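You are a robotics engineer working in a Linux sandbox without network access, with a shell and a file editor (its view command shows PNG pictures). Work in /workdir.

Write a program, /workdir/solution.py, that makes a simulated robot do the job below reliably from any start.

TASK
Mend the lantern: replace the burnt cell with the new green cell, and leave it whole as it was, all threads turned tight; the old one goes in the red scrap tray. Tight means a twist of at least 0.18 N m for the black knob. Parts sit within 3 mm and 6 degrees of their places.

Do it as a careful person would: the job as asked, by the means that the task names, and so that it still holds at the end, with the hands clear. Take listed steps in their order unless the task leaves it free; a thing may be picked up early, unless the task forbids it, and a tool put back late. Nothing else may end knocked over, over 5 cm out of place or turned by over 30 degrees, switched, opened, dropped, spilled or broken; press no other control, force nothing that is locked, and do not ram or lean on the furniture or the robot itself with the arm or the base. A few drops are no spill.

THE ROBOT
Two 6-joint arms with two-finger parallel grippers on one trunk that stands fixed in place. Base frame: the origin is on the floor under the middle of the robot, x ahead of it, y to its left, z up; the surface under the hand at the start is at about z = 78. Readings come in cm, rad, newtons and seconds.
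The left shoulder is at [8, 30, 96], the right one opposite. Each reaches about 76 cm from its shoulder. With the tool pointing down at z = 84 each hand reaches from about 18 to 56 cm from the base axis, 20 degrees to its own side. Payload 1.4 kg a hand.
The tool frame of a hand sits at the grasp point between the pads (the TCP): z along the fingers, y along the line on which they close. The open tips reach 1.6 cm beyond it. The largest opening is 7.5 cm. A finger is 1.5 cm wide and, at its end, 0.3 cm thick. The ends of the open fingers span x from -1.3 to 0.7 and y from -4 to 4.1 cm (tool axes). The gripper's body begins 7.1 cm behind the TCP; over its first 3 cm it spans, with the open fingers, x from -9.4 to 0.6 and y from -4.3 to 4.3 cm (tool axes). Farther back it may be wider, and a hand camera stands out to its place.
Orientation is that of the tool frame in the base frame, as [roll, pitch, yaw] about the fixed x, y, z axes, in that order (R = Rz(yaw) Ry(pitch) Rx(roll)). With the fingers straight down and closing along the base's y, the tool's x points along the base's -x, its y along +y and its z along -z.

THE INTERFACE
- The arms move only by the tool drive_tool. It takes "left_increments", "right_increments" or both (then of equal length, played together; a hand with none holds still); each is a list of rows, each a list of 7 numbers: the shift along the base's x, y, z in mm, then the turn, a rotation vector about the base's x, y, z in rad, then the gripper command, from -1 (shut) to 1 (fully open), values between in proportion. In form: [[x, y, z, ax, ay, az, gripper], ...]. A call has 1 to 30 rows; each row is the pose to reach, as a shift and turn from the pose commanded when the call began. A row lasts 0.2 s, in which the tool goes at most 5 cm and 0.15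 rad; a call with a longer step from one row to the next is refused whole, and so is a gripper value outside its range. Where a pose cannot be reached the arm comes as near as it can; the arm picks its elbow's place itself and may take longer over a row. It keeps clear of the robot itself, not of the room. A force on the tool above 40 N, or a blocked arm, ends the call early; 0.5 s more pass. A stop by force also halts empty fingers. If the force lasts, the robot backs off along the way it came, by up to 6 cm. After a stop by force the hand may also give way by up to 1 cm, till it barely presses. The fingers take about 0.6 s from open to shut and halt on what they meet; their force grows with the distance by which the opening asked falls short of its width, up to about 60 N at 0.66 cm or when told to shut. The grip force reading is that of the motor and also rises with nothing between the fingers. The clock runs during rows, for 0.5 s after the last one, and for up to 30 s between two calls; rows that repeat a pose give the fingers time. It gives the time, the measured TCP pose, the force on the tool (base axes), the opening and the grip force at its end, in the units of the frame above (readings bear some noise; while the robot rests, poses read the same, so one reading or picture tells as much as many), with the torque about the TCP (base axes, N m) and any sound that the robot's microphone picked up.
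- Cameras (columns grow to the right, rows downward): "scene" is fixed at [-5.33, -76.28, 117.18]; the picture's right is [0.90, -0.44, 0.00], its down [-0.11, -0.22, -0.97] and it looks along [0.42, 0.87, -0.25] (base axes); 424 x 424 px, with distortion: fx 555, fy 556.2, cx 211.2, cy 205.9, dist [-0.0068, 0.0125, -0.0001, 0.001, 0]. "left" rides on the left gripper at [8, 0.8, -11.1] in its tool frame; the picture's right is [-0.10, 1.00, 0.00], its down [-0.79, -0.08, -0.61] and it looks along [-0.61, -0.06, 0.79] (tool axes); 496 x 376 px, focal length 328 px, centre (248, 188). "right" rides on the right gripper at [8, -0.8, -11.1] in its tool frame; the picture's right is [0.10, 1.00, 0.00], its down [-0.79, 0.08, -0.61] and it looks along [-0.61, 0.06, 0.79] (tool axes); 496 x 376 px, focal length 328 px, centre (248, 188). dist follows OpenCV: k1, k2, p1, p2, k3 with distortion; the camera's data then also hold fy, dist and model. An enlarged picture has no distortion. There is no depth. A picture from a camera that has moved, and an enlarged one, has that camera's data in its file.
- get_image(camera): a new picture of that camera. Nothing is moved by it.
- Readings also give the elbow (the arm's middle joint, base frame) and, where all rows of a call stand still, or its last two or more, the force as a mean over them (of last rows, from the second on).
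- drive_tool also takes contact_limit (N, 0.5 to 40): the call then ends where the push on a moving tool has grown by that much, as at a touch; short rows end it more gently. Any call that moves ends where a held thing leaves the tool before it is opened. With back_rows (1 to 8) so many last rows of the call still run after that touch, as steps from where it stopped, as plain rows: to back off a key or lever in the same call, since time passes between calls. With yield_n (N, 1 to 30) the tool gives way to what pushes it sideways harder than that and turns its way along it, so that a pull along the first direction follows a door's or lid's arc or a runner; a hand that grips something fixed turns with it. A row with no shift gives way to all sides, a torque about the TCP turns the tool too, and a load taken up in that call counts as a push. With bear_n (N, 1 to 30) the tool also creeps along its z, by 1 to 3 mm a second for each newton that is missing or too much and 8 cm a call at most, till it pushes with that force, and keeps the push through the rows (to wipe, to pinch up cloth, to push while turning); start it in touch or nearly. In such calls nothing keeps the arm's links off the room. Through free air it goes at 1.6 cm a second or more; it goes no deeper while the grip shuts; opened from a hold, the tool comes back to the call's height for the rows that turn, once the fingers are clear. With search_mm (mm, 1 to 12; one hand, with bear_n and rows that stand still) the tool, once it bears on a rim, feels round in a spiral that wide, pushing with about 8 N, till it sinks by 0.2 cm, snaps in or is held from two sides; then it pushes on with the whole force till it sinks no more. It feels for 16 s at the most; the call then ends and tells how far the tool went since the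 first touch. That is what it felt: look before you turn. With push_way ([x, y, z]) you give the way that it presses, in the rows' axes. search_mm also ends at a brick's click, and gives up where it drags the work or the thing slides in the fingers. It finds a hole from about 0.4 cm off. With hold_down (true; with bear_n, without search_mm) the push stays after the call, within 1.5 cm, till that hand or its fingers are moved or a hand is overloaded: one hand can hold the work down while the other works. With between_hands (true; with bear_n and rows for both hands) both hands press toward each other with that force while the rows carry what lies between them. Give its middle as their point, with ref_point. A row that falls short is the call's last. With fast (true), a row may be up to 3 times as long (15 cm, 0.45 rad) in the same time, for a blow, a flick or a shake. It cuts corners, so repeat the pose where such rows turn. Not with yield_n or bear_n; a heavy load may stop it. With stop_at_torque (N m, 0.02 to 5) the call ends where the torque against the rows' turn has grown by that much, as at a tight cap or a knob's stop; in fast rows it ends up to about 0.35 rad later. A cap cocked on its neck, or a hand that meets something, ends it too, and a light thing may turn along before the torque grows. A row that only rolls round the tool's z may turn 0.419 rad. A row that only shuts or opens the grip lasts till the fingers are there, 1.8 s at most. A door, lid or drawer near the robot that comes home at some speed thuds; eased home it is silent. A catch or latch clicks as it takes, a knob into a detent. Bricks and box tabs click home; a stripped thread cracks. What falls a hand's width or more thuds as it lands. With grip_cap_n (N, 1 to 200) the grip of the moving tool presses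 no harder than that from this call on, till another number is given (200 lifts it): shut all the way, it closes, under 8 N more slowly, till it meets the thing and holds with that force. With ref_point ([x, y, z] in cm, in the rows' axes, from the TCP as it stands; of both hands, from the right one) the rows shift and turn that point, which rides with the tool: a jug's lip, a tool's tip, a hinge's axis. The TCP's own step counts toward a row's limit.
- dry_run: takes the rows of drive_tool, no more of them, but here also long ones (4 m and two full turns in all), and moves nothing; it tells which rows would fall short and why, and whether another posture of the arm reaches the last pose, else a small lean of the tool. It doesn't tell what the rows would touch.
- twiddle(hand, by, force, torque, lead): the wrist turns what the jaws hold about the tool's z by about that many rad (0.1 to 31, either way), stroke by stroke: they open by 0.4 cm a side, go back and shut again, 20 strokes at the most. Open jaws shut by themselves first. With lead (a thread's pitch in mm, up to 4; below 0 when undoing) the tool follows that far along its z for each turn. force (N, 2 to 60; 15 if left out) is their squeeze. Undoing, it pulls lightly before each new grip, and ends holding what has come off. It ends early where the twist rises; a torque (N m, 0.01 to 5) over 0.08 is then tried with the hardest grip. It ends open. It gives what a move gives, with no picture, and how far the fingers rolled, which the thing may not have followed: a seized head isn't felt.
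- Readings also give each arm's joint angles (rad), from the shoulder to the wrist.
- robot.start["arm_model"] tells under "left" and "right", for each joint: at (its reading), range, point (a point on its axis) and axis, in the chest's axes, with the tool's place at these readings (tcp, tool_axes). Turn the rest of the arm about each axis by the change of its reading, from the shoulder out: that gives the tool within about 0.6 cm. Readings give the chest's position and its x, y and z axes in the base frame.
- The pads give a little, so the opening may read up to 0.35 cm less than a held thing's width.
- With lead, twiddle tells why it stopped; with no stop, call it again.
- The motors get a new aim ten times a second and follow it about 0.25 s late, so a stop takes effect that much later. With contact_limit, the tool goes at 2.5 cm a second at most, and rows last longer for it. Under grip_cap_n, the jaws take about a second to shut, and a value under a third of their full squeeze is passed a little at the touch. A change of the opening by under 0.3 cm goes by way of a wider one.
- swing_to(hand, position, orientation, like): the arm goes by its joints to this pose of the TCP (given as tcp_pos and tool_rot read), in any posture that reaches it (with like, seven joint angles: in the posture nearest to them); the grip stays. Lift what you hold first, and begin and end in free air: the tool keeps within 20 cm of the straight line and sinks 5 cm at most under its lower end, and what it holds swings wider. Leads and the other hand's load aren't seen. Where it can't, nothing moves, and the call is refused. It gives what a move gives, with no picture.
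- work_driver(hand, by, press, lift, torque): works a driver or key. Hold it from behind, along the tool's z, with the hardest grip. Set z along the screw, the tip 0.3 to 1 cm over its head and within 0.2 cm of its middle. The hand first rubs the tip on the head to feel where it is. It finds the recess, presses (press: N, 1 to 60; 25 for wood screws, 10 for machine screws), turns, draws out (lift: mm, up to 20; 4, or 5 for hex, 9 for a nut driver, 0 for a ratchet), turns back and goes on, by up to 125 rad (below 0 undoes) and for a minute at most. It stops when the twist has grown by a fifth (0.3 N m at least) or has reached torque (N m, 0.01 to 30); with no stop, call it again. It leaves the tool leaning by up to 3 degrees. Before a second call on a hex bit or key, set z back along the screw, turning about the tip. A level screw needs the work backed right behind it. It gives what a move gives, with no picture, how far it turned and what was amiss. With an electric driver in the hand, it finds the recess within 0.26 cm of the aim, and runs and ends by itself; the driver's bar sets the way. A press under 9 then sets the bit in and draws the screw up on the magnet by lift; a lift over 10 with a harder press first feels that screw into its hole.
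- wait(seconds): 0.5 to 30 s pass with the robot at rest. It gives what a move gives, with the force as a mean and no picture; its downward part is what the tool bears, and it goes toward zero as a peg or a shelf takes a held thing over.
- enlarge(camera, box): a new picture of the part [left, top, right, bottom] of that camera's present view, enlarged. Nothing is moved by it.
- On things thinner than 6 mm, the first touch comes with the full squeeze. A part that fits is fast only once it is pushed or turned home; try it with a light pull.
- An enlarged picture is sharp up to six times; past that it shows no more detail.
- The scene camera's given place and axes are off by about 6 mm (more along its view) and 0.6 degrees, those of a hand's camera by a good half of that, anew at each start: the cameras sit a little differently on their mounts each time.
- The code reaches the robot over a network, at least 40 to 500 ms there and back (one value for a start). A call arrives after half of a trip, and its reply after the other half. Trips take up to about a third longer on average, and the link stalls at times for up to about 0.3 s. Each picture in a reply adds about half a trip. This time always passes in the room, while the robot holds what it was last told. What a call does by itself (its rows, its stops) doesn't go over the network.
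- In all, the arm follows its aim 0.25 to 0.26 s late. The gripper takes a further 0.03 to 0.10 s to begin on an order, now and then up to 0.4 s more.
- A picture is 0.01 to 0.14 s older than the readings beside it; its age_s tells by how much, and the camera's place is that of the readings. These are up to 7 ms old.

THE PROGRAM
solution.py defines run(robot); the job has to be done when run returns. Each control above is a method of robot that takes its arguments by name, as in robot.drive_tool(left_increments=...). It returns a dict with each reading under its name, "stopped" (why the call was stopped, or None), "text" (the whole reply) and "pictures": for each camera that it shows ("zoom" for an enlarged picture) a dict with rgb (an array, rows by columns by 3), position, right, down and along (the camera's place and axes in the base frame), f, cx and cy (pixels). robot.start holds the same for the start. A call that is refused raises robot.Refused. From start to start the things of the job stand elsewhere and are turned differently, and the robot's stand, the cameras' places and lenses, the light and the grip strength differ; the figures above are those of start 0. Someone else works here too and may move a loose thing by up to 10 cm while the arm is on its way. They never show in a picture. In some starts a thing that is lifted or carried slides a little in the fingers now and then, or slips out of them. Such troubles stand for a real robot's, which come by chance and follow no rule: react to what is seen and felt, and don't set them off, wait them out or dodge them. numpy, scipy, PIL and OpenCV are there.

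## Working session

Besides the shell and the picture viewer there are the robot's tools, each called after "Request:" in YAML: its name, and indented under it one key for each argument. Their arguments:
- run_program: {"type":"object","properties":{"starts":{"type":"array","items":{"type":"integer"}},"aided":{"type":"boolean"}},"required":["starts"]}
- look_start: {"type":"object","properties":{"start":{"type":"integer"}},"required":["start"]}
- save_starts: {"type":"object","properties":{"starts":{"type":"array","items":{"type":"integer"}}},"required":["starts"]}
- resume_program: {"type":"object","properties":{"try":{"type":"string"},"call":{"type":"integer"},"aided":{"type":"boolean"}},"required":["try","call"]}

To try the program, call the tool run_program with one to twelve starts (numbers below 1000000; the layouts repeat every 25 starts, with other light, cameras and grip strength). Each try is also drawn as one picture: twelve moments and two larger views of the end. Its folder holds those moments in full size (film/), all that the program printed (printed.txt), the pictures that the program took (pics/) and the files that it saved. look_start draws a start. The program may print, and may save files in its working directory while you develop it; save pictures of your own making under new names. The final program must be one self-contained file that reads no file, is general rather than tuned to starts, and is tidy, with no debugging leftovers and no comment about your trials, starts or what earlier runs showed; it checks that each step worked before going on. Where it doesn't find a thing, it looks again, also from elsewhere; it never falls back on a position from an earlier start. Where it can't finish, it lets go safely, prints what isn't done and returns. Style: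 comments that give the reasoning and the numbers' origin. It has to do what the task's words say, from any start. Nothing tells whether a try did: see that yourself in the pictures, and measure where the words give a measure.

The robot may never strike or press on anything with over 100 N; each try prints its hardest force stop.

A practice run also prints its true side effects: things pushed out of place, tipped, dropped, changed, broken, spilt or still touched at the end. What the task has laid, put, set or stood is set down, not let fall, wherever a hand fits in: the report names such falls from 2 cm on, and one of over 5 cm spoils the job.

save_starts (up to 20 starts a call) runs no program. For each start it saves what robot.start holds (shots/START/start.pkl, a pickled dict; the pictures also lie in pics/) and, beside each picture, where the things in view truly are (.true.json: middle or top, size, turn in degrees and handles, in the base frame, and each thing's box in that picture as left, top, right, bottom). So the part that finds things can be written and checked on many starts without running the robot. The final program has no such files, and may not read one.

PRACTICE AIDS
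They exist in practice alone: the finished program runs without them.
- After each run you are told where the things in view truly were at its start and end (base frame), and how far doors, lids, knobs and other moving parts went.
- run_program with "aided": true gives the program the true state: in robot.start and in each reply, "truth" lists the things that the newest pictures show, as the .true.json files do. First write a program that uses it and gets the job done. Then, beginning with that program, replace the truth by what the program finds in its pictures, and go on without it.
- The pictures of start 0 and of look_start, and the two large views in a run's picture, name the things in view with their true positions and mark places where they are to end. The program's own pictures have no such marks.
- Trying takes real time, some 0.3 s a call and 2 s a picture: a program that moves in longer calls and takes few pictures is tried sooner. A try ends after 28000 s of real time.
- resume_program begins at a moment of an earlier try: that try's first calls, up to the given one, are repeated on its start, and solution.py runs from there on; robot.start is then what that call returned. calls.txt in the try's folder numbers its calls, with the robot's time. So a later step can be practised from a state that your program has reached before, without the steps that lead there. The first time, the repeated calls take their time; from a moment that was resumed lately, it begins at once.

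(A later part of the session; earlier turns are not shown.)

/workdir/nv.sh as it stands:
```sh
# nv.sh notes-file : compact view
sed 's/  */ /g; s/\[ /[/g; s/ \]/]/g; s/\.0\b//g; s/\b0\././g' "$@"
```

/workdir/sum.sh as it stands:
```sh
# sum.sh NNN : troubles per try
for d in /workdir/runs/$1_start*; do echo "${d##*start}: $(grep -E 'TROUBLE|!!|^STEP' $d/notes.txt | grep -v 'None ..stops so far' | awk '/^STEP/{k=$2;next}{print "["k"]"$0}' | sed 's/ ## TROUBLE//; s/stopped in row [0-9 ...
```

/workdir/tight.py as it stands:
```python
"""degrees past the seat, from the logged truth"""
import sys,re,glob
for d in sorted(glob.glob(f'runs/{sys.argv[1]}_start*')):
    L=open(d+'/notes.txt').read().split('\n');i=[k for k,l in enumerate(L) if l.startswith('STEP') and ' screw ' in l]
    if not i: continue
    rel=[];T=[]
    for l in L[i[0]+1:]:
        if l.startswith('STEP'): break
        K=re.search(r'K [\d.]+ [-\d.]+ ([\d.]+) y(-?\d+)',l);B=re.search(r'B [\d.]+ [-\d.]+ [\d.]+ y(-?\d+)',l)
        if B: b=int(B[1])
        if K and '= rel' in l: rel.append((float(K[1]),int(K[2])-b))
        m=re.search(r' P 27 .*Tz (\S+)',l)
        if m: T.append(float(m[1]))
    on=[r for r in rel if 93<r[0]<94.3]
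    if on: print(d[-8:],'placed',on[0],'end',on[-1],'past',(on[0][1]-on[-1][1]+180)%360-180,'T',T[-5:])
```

```bash
cd /workdir && ls && wc -l src/*.py && sh sum.sh 019 | cut -c1-220 | head -c 6000
```

```text
all010.pkl
all010b.pkl
an1.py
an2.py
build.py
cv.sh
d1.py
d2.py
d3.py
d4.py
d5.py
d6.py
d7.py
e1.py
e2.py
e3.py
e4.py
e5.py
e6.py
ed.py
kin.py
m.png
m0.png
m1.png
m2.png
mock.py
mont.py
nv.sh
ov.sh
pics
runs
scr.py
shots
showfit.py
sim2.py
sims.sh
slips.py
sn.sh
solution.py
src
src_016
src_017
src_old
st.sh
start0
sum.sh
t1.py
t10.py
t11.py
t12.py
t13.py
t14.py
t15.py
t16.py
t17.py
t18.py
t19.py
t2.py
t20.py
t21.py
t3.py
t4.py
t5.py
t6.py
t7.py
t8.py
t9.py
tab.py
tight.py
util.py
   308 src/arm.py
    36 src/arm0.py
    91 src/arm1.py
    89 src/dev.py
    19 src/devlog.py
   107 src/ex1.py
    17 src/ex2.py
    10 src/ex3.py
   105 src/geo.py
  1069 src/job.py
    24 src/parts.py
   117 src/vis0.py
   261 src/vision.py
  2253 total
76: [11] the lantern isn't where it was; L4 P2 S3
77: [7] the burnt cell cannot be told from the good one; L4 P2 S4
78:  L4 P2 S3
81: [8] !! 250 the held thing left the tool; the commanded po;[8] !! 251 the held thing left the tool; the commanded po; L4 P2 S3
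83:  L4 P2 S3
84: [7] the burnt cell cannot be told from the good one; L4 P2 S4
85: [8] the left arm cannot reach [48.8 20.9 104.4]; L5 P2 S3
89: [7] !! 262 the held thing left the tool; the commanded po; L4 P2 S4
92:  L4 P2 S3
97: [11] the lantern isn't where it was; L4 P2 S4
98:  L4 P2 S4
99:  L5 P3 S4
```

```bash
cd /workdir && python3 tight.py 019 | head -c 3000; python3 slips.py 019 | head -c 3000
```

```text
_start76 placed (94.0, 23) end (93.4, -2) past 25 T [0.24, 0.09, 0.3, 0.42, 0.45]
_start77 placed (94.0, -12) end (93.4, -38) past 26 T [0.21, 0.23, 0.33, 0.37, 0.46]
_start78 placed (94.0, 22) end (93.4, -2) past 24 T [0.27, 0.3, 0.07, 0.35, 0.45]
_start81 placed (94.0, 1) end (93.4, -28) past 29 T [0.22, 0.27, 0.34, 0.42, 0.49]
_start83 placed (94.0, -29) end (93.4, -54) past 25 T [0.23, 0.29, 0.31, 0.38, 0.46]
_start84 placed (94.0, 240) end (93.4, -73) past -47 T [0.31, 0.33, 0.36, 0.41, 0.52]
_start85 placed (94.0, 10) end (93.4, -10) past 20 T [0.17, 0.18, 0.26, 0.32, 0.43]
_start89 placed (94.0, -54) end (93.4, -6) past -48 T [0.25, 0.32, 0.35, 0.41, 0.48]
_start92 placed (94.0, 274) end (93.4, 256) past 18 T [0.26, 0.34, 0.33, 0.39, 0.49]
_start97 placed (94.0, 82) end (93.4, 58) past 24 T [0.3, 0.38, 0.02, 0.33, 0.44]
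_start98 placed (94.0, 14) end (93.4, -11) past 25 T [0.29, 0.35, -0.11, 0.38, 0.46]
_start99 placed (94.0, 98) end (93.4, 71) past 27 T [0.35, 0.04, 0.33, 0.41, 0.45]
019_start76 burnt d0.26 p1
019_start77 
019_start78 
019_start81 new LEFT; new LEFT
019_start83 
019_start84 
019_start85 
019_start89 burnt LEFT
019_start92 burnt d0.51 p1
019_start97 
019_start98 
019_start99 knob d0.29 p-9; knob d0.06 p-9
```

```bash
cd /workdir && cat tight.py; cat src/parts.py src/geo.py
```

```text
"""degrees past the seat, from the logged truth"""
import sys,re,glob
for d in sorted(glob.glob(f'runs/{sys.argv[1]}_start*')):
    L=open(d+'/notes.txt').read().split('\n');i=[k for k,l in enumerate(L) if l.startswith('STEP') and ' screw ' in l]
    if not i: continue
    rel=[];T=[]
    for l in L[i[0]+1:]:
        if l.startswith('STEP'): break
        K=re.search(r'K [\d.]+ [-\d.]+ ([\d.]+) y(-?\d+)',l);B=re.search(r'B [\d.]+ [-\d.]+ [\d.]+ y(-?\d+)',l)
        if B: b=int(B[1])
        if K and '= rel' in l: rel.append((float(K[1]),int(K[2])-b))
        m=re.search(r' P 27 .*Tz (\S+)',l)
        if m: T.append(float(m[1]))
    on=[r for r in rel if 93<r[0]<94.3]
    if on: print(d[-8:],'placed',on[0],'end',on[-1],'past',(on[0][1]-on[-1][1]+180)%360-180,'T',T[-5:])
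from vision import *

# ------------------------------------------------------------------------------------------------
# The parts, in cm from each one's own foot. These are the lantern's measures, taken from close-up
# pictures; a rounded edge is drawn a little short, as it shows.
# ------------------------------------------------------------------------------------------------

BOARD_Z = 78.8  # top of the rework board
BODY = [Cone(0, 0.3, 3.6, 3.6, "green"), Cone(0.3, 0.6, 3.6, 2.99, "green"), Cone(0.6, 4.68, 2.99, 2.99, "green", True),
        Cone(4.68, 5.0, 2.7, 2.62, "green", bore=2.5)]
ROD = [Cone(5.0, 13.7, 0.3, 0.3, "any"), Cone(13.7, 14.68, 0.275, 0.275, "any"), Cone(14.68, 14.8, 0.275, 0.19, "any")]
TOWER = [Cone(0.03, 2.78, 2.99, 2.99, "green", True), Cone(2.78, 7.0, 2.7, 2.7, None)]  # with the clear globe on it
HAT = [Cone(0, 0.3, 2.4, 2.4, None), Cone(0.3, 0.5, 3.5, 3.5, "green"), Cone(0.5, 1.15, 3.5, 1.2, "green"),
       Cone(1.15, 2.23, 1.2, 1.2, "green", True)]
KNOB = [Cone(0, 1.42, 1.39, 1.39, "dark", True), Cone(1.42, 1.6, 1.39, 0.5, "dark")]
# A cell's can, the silver band and the rim above it, and the ring and button of its terminal.
GREEN_CELL = [Cone(z0, z1, r, r, "green", True) for z0, z1, r in
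              ((0.03, 5.63, 0.92), (5.63, 6.25, 0.92), (6.25, 6.37, 0.9), (6.37, 6.38, 0.58), (6.38, 6.48, 0.37))]
ANY_CELL = [Cone(0.03, 6.37, 0.92, 0.92, "any")]
ROD_TOP = 14.8
WELL = np.array([1.45, 0, 0.45])  # a cell's foot in the lantern; the other well lies opposite
BUTTON = np.array([3.05, 0, 2.95])  # middle of the black button on the body's side
TRAY_FLOOR, TRAY_RIM = 0.4, 3.5  # above the board
PITCH, THREAD = 0.1, 6 * 360  # of the knob's thread (cm), and its length (degrees)
from collections import namedtuple
from contextlib import suppress
from itertools import islice, product
from operator import itemgetter

import cv2
import numpy as np
from scipy.spatial.transform import Rotation

UP = np.array([0.0, 0.0, 1.0])
DEG = np.pi / 180


def unit(v):
    return v / np.linalg.norm(v)


def rot(v):
    """Rotation matrix of a rotation vector."""
    return cv2.Rodrigues(np.array(v, float))[0]


def rotvec(R):
    return Rotation.from_matrix(R).as_rotvec()


def turn(degrees):
    """Rotation about the vertical, anticlockwise from above."""
    return rot(UP * np.radians(degrees))


def swing(a, b):
    """Rotation vector of the shortest turn from direction a to direction b."""
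    c = np.cross(a, b)
    s = np.linalg.norm(c)
    return c * (np.arctan2(s, a @ b) / s) if s > 1e-9 else np.zeros(3)


def angle(a, b):
    return np.degrees(np.linalg.norm(swing(unit(a), unit(b))))


def wrap(degrees):
    return (degrees + 180.0) % 360.0 - 180.0


def heading(v):
    return np.degrees(np.arctan2(v[1], v[0]))


def at(xy, z):
    return np.array([xy[0], xy[1], z], float)


def across(axis):
    """Two unit vectors square to an axis."""
    e = unit(np.cross(axis, [0.0, 1.0, 0.0] if abs(axis[1]) < 0.9 else [1.0, 0.0, 0.0]))
    return e, np.cross(axis, e)


class Pose:
    """A rigid placement: x -> R x + p."""

    def __init__(self, p=(0, 0, 0), R=np.eye(3)):
        self.p, self.R = np.array(p, float), np.array(R, float)

    def __call__(self, x):
        return np.asarray(x, float) @ self.R.T + self.p

    def __matmul__(self, other):
        return Pose(self(other.p), self.R @ other.R)

    def inv(self):
        return Pose(-self.R.T @ self.p, self.R.T)

    @property
    def axis(self):
        return self.R[:, 2]

    @property
    def yaw(self):
        return heading(self.R[:, 0])

    def shifted(self, d):
        return Pose(self.p + d, self.R)

    def raised(self, h):
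        """Slid along its own axis."""
        return self.shifted(self.axis * h)

    def turned(self, R, about):
        return Pose(about + R @ (self.p - about), R @ self.R)

    def toward(self, other, share):
        return Pose(self.p + (other.p - self.p) * share,
                    rot(rotvec(other.R @ self.R.T) * share) @ self.R)


def line(poses, step):
    """Poses along the straight lines between these, at most so many cm and 0.11 rad apart."""
    rows = []
    for a, b in zip(poses, poses[1:]):
        n = int(max(np.linalg.norm(b.p - a.p) / step, np.linalg.norm(rotvec(b.R @ a.R.T)) / 0.11)) + 1
        rows += [a.toward(b, (k + 1) / n) for k in range(n)]
    return rows
```

```bash
cd /workdir && cat src/vision.py
```

```text
from geo import *

# ------------------------------------------------------------------------------------------------
# Seeing. Everything that is handled is round, so it is modelled as a stack of cones, and its pose
# is found by laying the stack's outline on the edges in a picture.
# ------------------------------------------------------------------------------------------------

# look: what tells its edge from the surroundings ("green", "dark", "any" contrast, or None for
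# none); shaded: its edges also show against its own colour; bore: radius of an opening at its top.
Cone = namedtuple("Cone", "z0 z1 r0 r1 look shaded bore", defaults=(False, 0.0))
NEAR = 4  # px; so near to where an edge belongs, any contrast is taken for it


def lifted(cones, h):
    return [c._replace(z0=c.z0 + h, z1=c.z1 + h) for c in cones]


def looking(cones, look):
    return [c._replace(look=look) for c in cones]


class Thing:
    def __init__(self, name, cones, pose=None):
        self.name, self.cones, self.pose = name, cones, pose

    def placed(self, pose):
        return Thing(self.name, self.cones, pose)

    def swollen(self, by):
        return Thing(self.name, [Cone(c.z0 - by, c.z1 + by, c.r0 + by, c.r1 + by, c.look) for c in self.cones], self.pose)

    @property
    def height(self):
        return max(c.z1 for c in self.cones)

    @property
    def radius(self):
        return max(max(c.r0, c.r1) for c in self.cones)

    def distance(self, points):
        """How far points are from it, with each cone taken for a cylinder."""
        x = self.pose.inv()(points)
        out, z = np.hypot(x[:, 0], x[:, 1]), x[:, 2]
        return np.min([np.hypot(np.maximum(out - max(c.r0, c.r1), 0), z - z.clip(c.z0, c.z1)) for c in self.cones], 0)

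    def hides(self, eye, points, look=None):
        """Which lines of sight pass through it (through its cones of one look, if that is given)."""
        inverse = self.pose.inv()
        o = inverse(eye)
        d = inverse(points) - o
        dz = np.where(np.abs(d[:, 2]) < 1e-6, 1e-6, d[:, 2])
        hidden = np.zeros(len(points), bool)
        for c in self.cones:
            if look and c.look != look:
                continue
            t0, t1 = (c.z0 - o[2]) / dz, (c.z1 - o[2]) / dz
            near, far = np.maximum(np.minimum(t0, t1), 0), np.minimum(np.maximum(t0, t1), 1)
            # A t^2 + 2 B t + C is negative where the line is inside the cone.
            taper = (c.r1 - c.r0) / (c.z1 - c.z0)
            r, dr = c.r0 + taper * (o[2] - c.z0), taper * d[:, 2]
            A, B, C = (d[:, :2] ** 2).sum(1) - dr ** 2, d[:, :2] @ o[:2] - r * dr, o[:2] @ o[:2] - r ** 2
            deepest = np.clip(-B / np.where(np.abs(A) < 1e-9, 1e-9, A), near, np.maximum(near, far))
            inside = np.min([A * t * t + 2 * B * t + C for t in (near, far, deepest)], 0) < 0
            hidden |= (near < far) & inside & (np.hypot(*(o[:2] + t1[:, None] * d[:, :2]).T) >= c.bore)
        return hidden

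    def outline(self, eye, others=(), shading=False, step=0.2):
        """Points of its outline as seen from the eye, their outward normals, and their looks."""
        o = self.pose.inv()(eye)
        rows, owners = [], []
        for c in self.cones:
            if c.look is None:
                continue
            for r, z in ((c.r0, c.z0), (c.r1, c.z1)):
                a = np.linspace(0, 2 * np.pi, max(16, int(2 * np.pi * r / step)), endpoint=False)
                out = np.c_[np.cos(a), np.sin(a), 0 * a]
                rows.append(np.c_[out * r + UP * z, np.cross(UP, out), out])
            grazing = (c.r0 + (c.r1 - c.r0) * (o[2] - c.z0) / (c.z1 - c.z0)) / np.hypot(*o[:2])
            n = int((c.z1 - c.z0) / step)
            for side in (-1, 1) if abs(grazing) < 1 and n else ():
                a = np.arctan2(o[1], o[0]) + side * np.arccos(grazing)
                out = np.array([np.cos(a), np.sin(a), 0])
                low, high = out * c.r0 + UP * c.z0, out * c.r1 + UP * c.z1
                line = low + np.outer((np.arange(n) + 0.5) / n, high - low)
                rows.append(np.c_[line, np.tile(np.r_[unit(high - low), out], (n, 1))])
            owners += [c] * (sum(map(len, rows)) - len(owners))
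        rows, looks = np.vstack(rows), np.array([c.look for c in owners])
        points, along, out = self.pose(rows[:, :3]), rows[:, 3:6] @ self.pose.R.T, rows[:, 6:] @ self.pose.R.T
        normals = np.cross(points - eye, along)
        normals *= (np.sign((normals * out).sum(1) + 1e-12) / np.linalg.norm(normals, axis=1))[:, None]
        # An edge shows if nothing stands before it; before its own colour it shows by shading only.
        keep, inner = np.ones(len(points), bool), np.zeros(len(points), bool)
        behind = eye + 3 * (points + 0.1 * normals - eye)
        for thing in (self, *others):
            keep &= ~thing.hides(eye, points + 0.02 * normals)
            for look in set(looks):
                inner |= (looks == look) & thing.hides(eye, behind, look)
        keep &= ~inner | [shading and c.shaded for c in owners]
        return points[keep], normals[keep], np.where(inner, "shade", looks)[keep]


class View:
    """A picture with its camera; pose is where the camera is believed to be, read where it is told to be."""

    def __init__(self, picture):
        u, _, v = np.linalg.svd(np.array([picture["right"], picture["down"], picture["along"]], float).T)
        self.pose = self.read = Pose(picture["position"], u @ v)
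        self.f = np.array([picture["f"], picture.get("fy", picture["f"])], float)
        self.centre = np.array([picture["cx"], picture["cy"]]) - 0.5  # counted from a pixel's middle
        self.rgb = np.asarray(picture["rgb"], np.float32)
        self.h, self.w = self.rgb.shape[:2]
        if "dist" in picture:
            lens = np.vstack([np.c_[np.diag(self.f), self.centre], [0, 0, 1]])
            self.rgb = cv2.undistort(self.rgb, lens, np.array(picture["dist"], float))
        self.covered = np.zeros((self.h, self.w), np.uint8)  # by the gripper itself
        self.sharp = cv2.GaussianBlur(self.rgb, (0, 0), 0.5)
        # Ratios and logarithms, so that the light's strength drops out; the added constants keep
        # the grain of dark pixels down. A clear edge is a step of 0.2 to 0.5 in any of them.
        soft = cv2.GaussianBlur(self.rgb, (0, 0), 0.8)
        r, g, b = np.moveaxis(soft, 2, 0)
        light = soft.mean(2) + 15
        self.maps = {"green": (g - (r + b) / 2) / light, "red": (r - np.maximum(g, b) - np.abs(g - b)) / light,
                     "dark": -0.45 * np.log(soft.max(2) + 12), "any": 0.3 * np.log(soft + 12)}

    def project(self, points, pose=None):
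        pose = pose or self.pose
        x = (np.asarray(points) - pose.p) @ pose.R
        return x[..., :2] / np.maximum(x[..., 2:], 1e-3) * self.f + self.centre

    def ray(self, uv):
        return np.concatenate([(uv - self.centre) / self.f, np.ones(uv.shape[:-1] + (1,))], -1) @ self.pose.R.T

    def shows(self, uv):
        inside = ((uv > 3) & (uv < [self.w - 4, self.h - 4])).all(-1)
        u, v = np.moveaxis(np.where(inside[..., None], uv, 0).round().astype(int), -1, 0)
        return inside & (self.covered[v, u] == 0)

    def sample(self, image, uv):
        uv = np.clip(uv, -1, 1e4).astype(np.float32)
        return cv2.remap(image, uv[..., 0], uv[..., 1], cv2.INTER_LINEAR, borderMode=cv2.BORDER_REPLICATE)

    def value(self, look, points):
        """How much the picture has that look where these points show."""
        return self.sample(self.maps[look], self.project(points)[None])[0]

    def step(self, look, inner, outer):
        """How much more the picture has that look at the inner than at the outer pixels."""
        image = self.maps["any" if look == "shade" else look]
        change = self.sample(image, inner) - self.sample(image, outer)
        return np.linalg.norm(change, axis=2) if image.ndim == 3 else change

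    def edges(self, uv, normals, looks, reach):
        """Along each normal, how far off (px) the nearest clear edge of that look lies, and its strength."""
        shifts = np.arange(-reach - 1, reach + 1.01, 0.5)
        offsets, strength = np.zeros(len(uv)), np.zeros(len(uv))
        for look in set(looks):
            mine = looks == look
            n = normals[mine, None]
            lines = [uv[mine, None] + shifts[:, None] * n + aside * n[..., ::-1] * [1, -1] for aside in (-1.5, 0, 1.5)]
            steps, plain = (np.mean([self.step(kind, line - n, line + n) for line in lines], 0) for kind in (look, "any"))
            if reach <= NEAR:
                steps = np.maximum(steps, plain / 2)
            best = np.argmax(np.minimum(steps, 0.25 + 0.2 * steps) * np.exp(-0.5 * (shifts / reach) ** 2), 1)
            # The maps aren't linear in the light and would shift the edge; the plain colours don't.
            slope = np.linalg.norm(sum(self.sample(self.sharp, line - n) - self.sample(self.sharp, line + n)
                                       for line in lines), axis=2)
            peak = np.argmax(slope * (np.abs(shifts - shifts[best, None]) <= 1.5), 1).clip(1, len(shifts) - 2)
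            rows = np.arange(len(peak))
            a, b, c = (slope[rows, peak + k] for k in (-1, 0, 1))
            offsets[mine] = shifts[peak] + 0.5 * np.clip((a - c) / np.minimum(2 * (a - 2 * b + c), -1e-6), -1, 1)
            strength[mine] = steps[rows, best]
        return offsets, strength

    def outline(self, thing, others, shading=False):
        """The part of a thing's outline that is in the picture."""
        points, normals, looks = thing.outline(self.pose.p, others, shading)
        shown = self.shows(self.project(points))
        return points[shown], normals[shown], looks[shown]

    def match(self, points, normals, looks, margin):
        """Scores, from 0 to 1, of many outlines (rows): the contrast between just inside and just outside."""
        inner, outer = (self.project(points + side * margin * normals) for side in (-1, 1))
        seen = self.shows(inner) & self.shows(outer)
        total = sum((np.clip(self.step(look, inner[:, looks == look], outer[:, looks == look]) / 0.2, 0, 1)
                     * seen[:, looks == look]).sum(1) for look in set(looks))
        return total / np.maximum(seen.sum(1), 0.7 * len(looks) + 1)

    def fit(self, thing, others, spread, aside=None):
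        """The thing's pose in this picture, and the share of its outline that is then found on edges.

        spread: how far off the pose it has may be: ahead, aside and up (cm), in pitch and roll (degrees).
        """
        up = thing.pose.axis
        ahead = unit(np.cross(self.pose.R[:, 0] if aside is None else aside, up))
        axes, spread = np.array([ahead, np.cross(up, ahead), up]), np.array(spread) * [1, 1, 1, DEG, DEG]
        points, normals, looks = self.outline(thing, others)
        if len(points) < 12:
            return thing.pose, 0.0
        # Things nearby offer wrong edges, so the fit starts from the pose it has and from the best
        # few of a grid of shifts, and the best ending is kept.
        margin = max(0.1, spread[:3].max() / 4)
        grid = np.array(list(product(*(np.arange(-n, n + 1) * margin for n in (2 * spread[:3] / margin).astype(int)))))
        some = slice(None, None, len(points) // 100 + 1)
        score = self.match(points[some] + (grid @ axes)[:, None], normals[some], looks[some], margin)
        score *= np.exp(-0.03 * ((grid / spread[:3]) ** 2).sum(1))
        starts = [np.zeros(3)] + [shift for shift in peaks(grid, score, 2.5 * margin, 2) if shift.any()]
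        reach = 1.5 * margin * self.f[0] / np.linalg.norm(points.mean(0) - self.pose.p)
        return max((self.refine(thing, others, axes, spread, shift, reach) for shift in starts), key=lambda r: r[0])[1:]

    def refine(self, thing, others, axes, spread, shift, first_reach):
        middle = UP * (thing.height + min(c.z0 for c in thing.cones)) / 2
        pose, tilts = thing.pose.shifted(shift @ axes), axes[[1, 0]]
        for reach in np.r_[np.geomspace(np.clip(first_reach, 5, 14), 3, 4), 2.5, 2.5]:
            points, normals, looks = self.outline(thing.placed(pose), others, reach <= NEAR)
            if np.sum(looks != "shade") < 12:
                return -np.inf, thing.pose, 0.0
            uv = self.project(points)
            ways = (normals @ self.pose.R)[:, :2]
            flat = np.linalg.norm(ways, axis=1)
            offsets, strength = self.edges(uv, ways / flat[:, None], looks, reach)
            pixels_per_cm = self.f[0] / ((points - self.pose.p) @ self.pose.axis) / flat
            J = np.c_[normals @ axes.T, np.cross(points - pose(middle), normals) @ tilts.T] * pixels_per_cm[:, None]
            gone = np.r_[axes @ (pose(middle) - thing.pose(middle)), tilts @ swing(thing.pose.axis, pose.axis)]
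            change = robust(J, offsets, strength, spread, gone, reach)
            pose = pose.turned(rot(change[3:] @ tilts), pose(middle)).shifted(change[:3] @ axes)
        miss, found = np.abs(offsets - J @ change), strength > 0.07
        merit = np.mean(found * np.exp(-0.5 * miss ** 2)) - 0.005 * np.sum(((gone + change) / spread) ** 2)
        return merit, pose, np.mean((found & (miss < 1.3))[looks != "shade"])

    def search(self, thing, feet, margin):
        """The few of many places on one level where the thing, standing upright, suits the picture best."""
        eye = self.pose.p
        feet = feet[self.shows(self.project(feet + UP * thing.height / 2))]
        if not len(feet):
            return []
        # One outline serves for all places, once it is turned to face the camera.
        away = feet[:, :2] - eye[:2]
        distance = np.linalg.norm(away, axis=1)
        points, normals, looks = thing.placed(Pose()).outline(
            np.array([-np.median(distance), 0, eye[2] - feet[0, 2]]), step=thing.radius / 4)
        ahead = np.c_[away / distance[:, None], np.zeros(len(feet))]
        axes = np.stack([ahead, np.cross(UP, ahead), np.tile(UP, (len(feet), 1))], 1)
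        return peaks(feet, self.match(feet[:, None] + points @ axes, normals @ axes, looks, margin), 2 * thing.radius, 4, 0.45)


def peaks(places, score, apart, count, least=0.0):
    found = []
    while len(found) < count and score.max() > least:
        found.append(places[np.argmax(score)])
        score = score * (np.linalg.norm(places - found[-1], axis=1) > apart)
    return found


def robust(J, offsets, strength, spread, gone, reach):
    """Least squares for edge offsets (px), with faint and stray edges weighted down."""
    change, prior = np.zeros(J.shape[1]), np.diag(spread ** -2.0)
    for scale in (reach, reach / 2, max(0.6, reach / 4), max(0.5, reach / 5)):
        # Neighbouring edge points err together, so each counts as if it were 2 px off.
        weight = np.clip((strength - 0.03) / 0.08, 0, 1) / (1 + ((offsets - J @ change) / scale) ** 2) ** 2 / 4
        change = np.linalg.solve(J.T @ (J * weight[:, None]) + prior, J.T @ (weight * offsets) - prior @ gone)
    return change
```

```bash
cd /workdir && cat src/arm.py
```

```text
from parts import *

# ------------------------------------------------------------------------------------------------
# The arm. Its readings come from the motors and put the tool some degrees off, so the true pose is
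# reckoned from the joints and from a set of errors that is learnt by looking at the lantern.
# Its joints stick, so each is aimed past its goal by as much as it has been found to trail.
# ------------------------------------------------------------------------------------------------

REAL_JOINTS = [0, 1, 3, 4, 5, 6]  # the third of the seven that are listed never moves
# The errors: joint offsets (rad); flex of the big and the wrist joints (rad per N m); height (cm)
# and tilt of the stand; the camera's mount (cm, rad); and, learnt with them, the lantern's x and y.
OFFSET, FLEX, STAND, MOUNT, SPOT = slice(0, 6), slice(6, 8), slice(8, 11), slice(11, 17), slice(17, 19)
# Means and spreads as measured on this type of arm. The first joint's offset only turns the whole
# scene, so it is held at nothing.
ERROR_MEAN = np.r_[np.zeros(6), 0.05 * DEG, 1.4 * DEG, 0.5, 0.3 * DEG, 1.2 * DEG, np.zeros(8)]
ERROR_SPREAD = np.r_[np.array([0.01, 1.5, 1.5, 5, 3, 4, 0.1, 0.6]) * DEG,
                     1.5, DEG, DEG, 0.25, 0.25, 0.35, [0.4 * DEG] * 3, 50, 50]
PLAY = np.array([0.22, 0.05, 0.05, 0.1, 0.12, 0.12]) * DEG  # half the backlash, measured by reversing
STIFFNESS = np.array([80, 80, 80, 10, 10, 10.0])  # N m per rad by which a motor is short of its aim
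FRICTION = np.array([8, 18, 18, 14, 14, 14]) * 1e-3  # rad by which a moving motor trails its aim
# Corners of a finger's outline as the camera sees it (tool axes, y from the pad), and the lowest
# corner of the fingertips when the tool leans back.
FINGER = np.array([[0.3, 1.1, -1.8], [0.63, 0.18, 1.6], [0.38, 0, 1.6], [-0.82, -0.02, 1.38], [-3.7, 0.08, -2.2]])
TIP = np.array([0.5, 0, 1.6])
# Balls (x, y, z, radius) that fill the gripper's body, its camera and the wrist, and one finger.
HAND_BALLS = np.array([(x, y, -9.6, 3) for x in (-2, -6.6) for y in (-3.5, 0, 3.5)]
                      + [(8.6, 0.8, -12, 3), (3.5, 0, -12, 2.5), (-4.4, 0, -13, 4), (-6, 0, -17, 5), (-4.4, 0, -24, 5)])
FINGER_BALLS = np.array([(-0.2, 0.3, 1, 0.7), (-1, 0.7, -1, 1.3), (-1.8, 1.2, -3.5, 2), (-3, 1.5, -6, 2.5)])


class Trouble(Exception):
    """A step didn't go as planned."""


class Chain:
    """The kinematics of an arm, as its motors know them."""

    def __init__(self, model, chest):
        self.zero, self.range = (np.array(model[k])[REAL_JOINTS] for k in ("at", "range"))
        self.points = chest(np.array(model["point"])[REAL_JOINTS])
        self.axes = np.array([unit(chest.R @ a) for a in np.array(model["axis"])[REAL_JOINTS]])
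        u, _, v = np.linalg.svd(np.array(model["tool_axes"]).T)
        self.tool = chest @ Pose(model["tcp"], u @ v)

    def forward(self, q):
        """Tool pose, Jacobian, and a point on each joint's axis."""
        R, t, points, axes = np.eye(3), np.zeros(3), np.zeros((6, 3)), np.zeros((6, 3))
        for j in range(6):
            points[j], axes[j] = R @ self.points[j] + t, R @ self.axes[j]
            R = R @ rot(self.axes[j] * (q[j] - self.zero[j]))
            t = points[j] - R @ self.points[j]
        tool = Pose(t, R) @ self.tool
        return tool, np.vstack([np.cross(axes, tool.p - points).T, axes.T]), points

    def commanded(self, q):
        """The pose that aims the motors at these angles, kept a degree inside their ranges."""
        return self.forward(np.clip(q, *(self.range + [DEG, -DEG]).T))[0]

    def inverse(self, goal, q):
        """Joint angles near q for a pose, and by how much (about cm) they miss it."""
        weight = np.array([1, 1, 1, 20, 20, 20.0])
        for _ in range(30):
            tool, J, _ = self.forward(q)
            miss = np.r_[goal.p - tool.p, rotvec(goal.R @ tool.R.T)] * weight
            if np.linalg.norm(miss) < 1e-3:
                break
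            J = J * weight[:, None]
            step = np.linalg.solve(J.T @ J + 0.05 * np.eye(6), J.T @ miss)
            q = np.clip(q + step * min(1, 0.4 / np.abs(step).max()), *self.range.T)
        return q, np.linalg.norm(miss)

    def loads(self, q, press):
        """Joint torques (N m) from the links' weight, and those it takes to press down with the tool."""
        tool, J, p = self.forward(q)
        centres = np.array([p[0], (p[1] + p[2]) / 2, (p[2] + p[3]) / 2, (p[3] + p[4]) / 2, p[5], tool([-3.5, 0, -9])])
        kg = np.array([0, 1.4, 1.0, 0.45, 0.4, 0.6])  # estimates; the learnt flex makes up for their scale
        moments = np.array([kg[j:] @ (centres[j:] - p[j]) for j in range(6)]) / 100
        return (np.cross(moments, -9.81 * UP) * J[3:].T).sum(1), -J[2] * press / 100


class Hand:
    def __init__(self, robot, side, start):
        self.robot, self.side = robot, side
        self.chain = Chain(start["arm_model"][side], Pose(start["chest position"], np.array(start["chest axes"]).T))
        self.shoulder = self.chain.points[0]
        self.q = self.posture = np.array(start[side + "_joint angles"])[REAL_JOINTS]
        self.errors, self.cov = ERROR_MEAN.copy(), np.diag(ERROR_SPREAD ** 2)
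        self.drag = np.array([-FRICTION, FRICTION])  # when moving down and up
        self.slack, self.press, self.jaws, self.astray = np.zeros(6), 0.0, 1.0, False
        self.take(start)
        self.command = self.read
        self.wide = View(start["pictures"][side])
        self.bracket = self.read.inv() @ self.wide.read

    def take(self, reply):
        side = self.side
        self.reply, self.gap, self.twist = reply, reply[side + "_finger_gap"], reply[side + "_ft_torque"][2]
        self.read = Pose(reply[side + "_tcp_pos"], Rotation.from_euler("xyz", reply[side + "_tool_rot"]).as_matrix())
        # The joints are worked out from the read pose, so that a command made from them has no bias.
        q = self.chain.inverse(self.read, np.array(reply[side + "_joint angles"])[REAL_JOINTS])[0]
        self.slack = np.clip(self.slack + self.q - q, -PLAY, PLAY)
        self.q = q

    # Where the tool truly is

    def stand(self, errors):
        dz, *tilt = errors[STAND]
        return Pose(UP * dz).turned(rot([*tilt, 0]), self.shoulder + UP * dz)

    def bend(self, q, press, errors):
        weight, pressing = self.chain.loads(q, press)
        return errors[OFFSET] + np.repeat(errors[FLEX], 3) * (weight - pressing)

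    def tool_at(self, q, press, errors):
        return self.stand(errors) @ self.chain.forward(q + self.bend(q, press, errors))[0]

    def tool(self, errors=None):
        return self.tool_at(self.q + self.slack, self.press, self.errors if errors is None else errors)

    def motors(self, goal, q, press=0.0):
        """Motor angles for a true pose, and how far (rad) they keep from the limits; below 0 it's out of reach."""
        for _ in range(2):
            bend = self.bend(q, press, self.errors)
            links, miss = self.chain.inverse(self.stand(self.errors).inv() @ goal, q + bend)
            q = links - bend
        # The wrist's pitch is kept from its last 8 degrees, where the gripper nears the forearm.
        low, high = self.chain.range.T
        return q, np.min([q - low, high - [0, 0, 0, 0.14, 0, 0] - q]) - 10 * miss

    def reaches(self, *goals, spare=0.03):
        return all(self.motors(goal, self.posture)[1] > spare for goal in goals)

    def balls(self, gap):
        fingers = FINGER_BALLS + [0, gap / 2, 0, 0]
        return np.vstack([HAND_BALLS, fingers, fingers * [1, -1, 1, 1]])

    def aimed(self, point, yaw, lean, what=TIP):
        """Tool pose that puts a point of the tool there; yaw counts from the way that leads from the shoulder."""
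        R = turn(heading(point - self.shoulder) + yaw) @ rot([0, -lean * DEG, 0]) @ np.diag([-1.0, 1, -1])
        return Pose(point - R @ what, R)

    # Moving

    def send(self, commands, **options):
        """Plays motor-side poses as rows."""
        rows, last = [], self.command
        for goal in commands:
            steps = max(np.linalg.norm(goal.p - last.p) / 5, np.linalg.norm(rotvec(goal.R @ last.R.T)) / 0.15)
            n = int(steps / (2.9 if options.get("fast") else 0.97)) + 1
            rows += [last.toward(goal, (k + 1) / n) for k in range(n)]
            last = goal
        for first in range(0, len(rows), 30):
            part, origin = rows[first:first + 30], self.command
            increments = [[*map(float, (r.p - origin.p) * 10), *map(float, rotvec(r.R @ origin.R.T)), self.jaws]
                          for r in part]
            self.take(self.robot.drive_tool(**{self.side + "_increments": increments}, **options))
            self.command = part[-1]
            if self.reply["stopped"] or "out of reach" in self.reply["text"]:
                self.command, self.astray = self.read, True
                raise Trouble(f"the arm was stopped: {self.reply['stopped'] or 'out of reach'}")

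    def follow(self, goals, press=0.0, rest=2, **options):
        """Takes the true tool through these poses, pressing down with so many N."""
        before = self.q
        q, way, commands = self.q + self.slack, np.zeros(6), []
        for goal in goals:
            wanted, spare = self.motors(goal, q, press)
            if spare < -3:
                raise Trouble(f"the {self.side} arm cannot reach {goal.p.round(1)}")
            # A joint is neither started nor reversed for less than the 1.5 mrad that a slip takes it;
            # one that is to stay is aimed at the middle of its dead band.
            moves = (np.abs(wanted - q) > 0.0015) | ((wanted - q) * way > 0)
            way, q = np.where(moves, np.sign(wanted - q), way), np.where(moves, wanted, q)
            aim = np.where(way == 0, before + self.drag.mean(0), q + way * PLAY + np.where(way > 0, *self.drag[::-1]))
            commands.append(self.chain.commanded(aim + self.chain.loads(q, press)[1] / STIFFNESS))
        free, self.press = not (press or self.press), press
        self.send(commands + commands[-1:] * rest, **options)
        if free and not self.astray:
            for j in np.flatnonzero((self.q - before) * way > 0.003):
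                k = int(way[j] > 0)
                self.drag[k, j] += 0.6 * np.clip(aim[j] - self.q[j] - self.drag[k, j], -0.006, 0.006)
            self.drag = np.clip(self.drag, [-1.7 * FRICTION, 0.3 * FRICTION], [-0.3 * FRICTION, 1.7 * FRICTION])

    def go(self, *goals, step=3.0, **options):
        """Straight from pose to pose, at so many cm a row, and slower at the end."""
        rows = line([self.tool(), *goals], step)
        if len(rows) > 2:
            rows[-1:] = [rows[-2].toward(rows[-1], share) for share in (0.6, 0.9, 1)]
        self.follow(rows, **options)

    def settle(self, goal, within=0.12, tries=2):
        """Goes to a pose, and again if stick and slip left the tool more than so many cm off."""
        for _ in range(tries):
            here = self.tool()
            if np.linalg.norm((here.p - goal.p) * [1, 1, 0.5]) < within and angle(here.axis, goal.axis) < 1:
                break
            self.go(goal, step=1.5)

    def relax(self):
        """Stops pushing, and stays where it is."""
        self.press = 0.0
        self.send([self.chain.commanded(self.q + self.drag.mean(0))])

    def find_command(self):
        """A stop leaves the commanded pose unknown by the joints' dead band. To and fro in free air tells it."""
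        misses = []
        for way, drag in zip((-1, 1), self.drag):
            aim = self.q + 0.04 * way + drag
            self.send([self.chain.commanded(aim)] * 4)
            misses.append(aim - drag - self.q)
        self.command, self.astray = self.chain.forward(aim - np.mean(misses, 0))[0], False

    def open(self, gap):
        self.jaws = float(np.clip(gap / 3.75 - 1, -1, 1))
        self.send([self.command])

    def shut(self, force):
        self.jaws = -1.0
        self.send([self.command], grip_cap_n=force)

    # Looking and learning

    @staticmethod
    def mounted(errors):
        return Pose(errors[MOUNT][:3], rot(errors[MOUNT][3:]))

    @property
    def eye(self):
        """The camera's pose in the tool's frame."""
        return self.bracket @ self.mounted(self.errors)

    def camera(self, view, errors):
        # An enlarged picture has axes of its own, but the mount's error is the same.
        return self.tool(errors) @ self.bracket @ self.mounted(errors) @ (self.read @ self.bracket).inv() @ view.read

    def look(self, point=None, radius=None):
        """A picture, or an enlarged one of so many cm round a point."""
        tool, wide = self.tool(), self.wide
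        if point is None:
            picture = self.robot.get_image(camera=self.side)["pictures"][self.side]
        else:
            camera, size = tool @ self.eye, np.array([wide.w, wide.h])
            box = size * np.clip(2 * radius * wide.f[0] / np.linalg.norm(point - camera.p) / wide.h, 1 / 6, 1)
            corner = np.clip(wide.project(point, camera) - box / 2, 0, size - box)
            box = np.r_[corner, corner + box].astype(int).tolist()
            picture = self.robot.enlarge(camera=self.side, box=box)["pictures"]["zoom"]
        view = View(picture)
        view.pose = self.camera(view, self.errors)
        # The fingers and the gripper's front, drawn 1.5 mm too large, are masked out.
        finger = np.array([(0.8, -0.15, 1.8), (-1, -0.15, 1.6), (0.8, 0.4, 1.8), (0.9, -0.2, -6), (0.9, 3.2, -6),
                           (-9, -0.2, -6)]) + [0, self.gap / 2, 0]
        for shape in (finger, finger * [1, -1, 1], list(product((0.9, -9.4), (-7, 7), [-6]))):
            cv2.fillConvexPoly(view.covered, cv2.convexHull(view.project(tool(shape)).round().astype(np.int32)), 1)
        return view

    def learn(self, miss):
        """Iterated Kalman update; miss(errors) is a residual in units of its own spread."""
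        x, prior = self.errors.copy(), self.errors
        for _ in range(2):
            r = miss(x)
            J = np.array([miss(x + e * 1e-4) - r for e in np.eye(len(x))]).T / 1e-4
            gain = self.cov @ J.T @ np.linalg.inv(J @ self.cov @ J.T + np.eye(len(r)))
            x = prior - gain @ (r + J @ (prior - x))
        self.errors, self.cov = x, self.cov - gain @ J @ self.cov

    def learn_mount(self, view):
        """Finds how the camera sits from where the open fingers show. Tells whether they were found."""
        points, ways = [], []
        for side in (-1, 1):
            corners = (FINGER + [0, self.gap / 2, 0]) * [1, side, 1]
            for a, b, n in zip(corners, corners[1:], (12, 3, 6, 12)):
                points.append(np.linspace(a, b, n + 2)[1:-1])
                ways.append(np.tile(unit(a - b) * side, (n, 1)))
        points, ways = np.vstack(points), np.vstack(ways)

        def pixels(mount, shift=0.0):
            return view.project(points + shift, self.bracket @ Pose(mount[:3], rot(mount[3:])))

        mount = self.errors[MOUNT].copy()
        for reach in (16, 12, 8, 5, 3, 2):
            uv = pixels(mount)
            normals = (pixels(mount, ways * 0.01) - uv)[:, ::-1] * [1, -1]
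            normals /= np.linalg.norm(normals, axis=1)[:, None]
            offsets, strength = view.edges(uv, normals, np.full(len(uv), "dark"), reach)
            J = np.array([((pixels(mount + e * 1e-4) - uv) * normals).sum(1) / 1e-4 for e in np.eye(6)]).T
            change = robust(J, offsets, strength, 2 * ERROR_SPREAD[MOUNT], mount, reach)
            mount += change
        good = (np.abs(offsets - J @ change) < 0.7) & (strength > 0.08)
        found = min(side.mean() for side in np.split(good, 2)) > 0.55
        if found:
            self.learn(lambda x: ((pixels(x[MOUNT]) - uv) * normals).sum(1)[good] - offsets[good])
        return found

    def learn_upright(self, view, pose, height):
        """Learns from the lantern, seen with this pose, which in truth stands upright on the board."""
        seen = view.pose.inv() @ pose

        def miss(errors):  # a fit is good to 1 mm at the height where most is seen, and to 0.3 degrees
            found = self.camera(view, errors) @ seen
            return np.r_[(found(UP * height) - at(errors[SPOT], BOARD_Z + height)) / 0.1, found.axis[:2] / (0.3 * DEG)]

        self.learn(miss)
        view.pose = self.camera(view, self.errors)
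        return view.pose @ seen

    def doubt_spot(self, spread):
        """The lantern may have moved by so many cm."""
        self.cov[SPOT, SPOT] += np.eye(2) * spread ** 2
```

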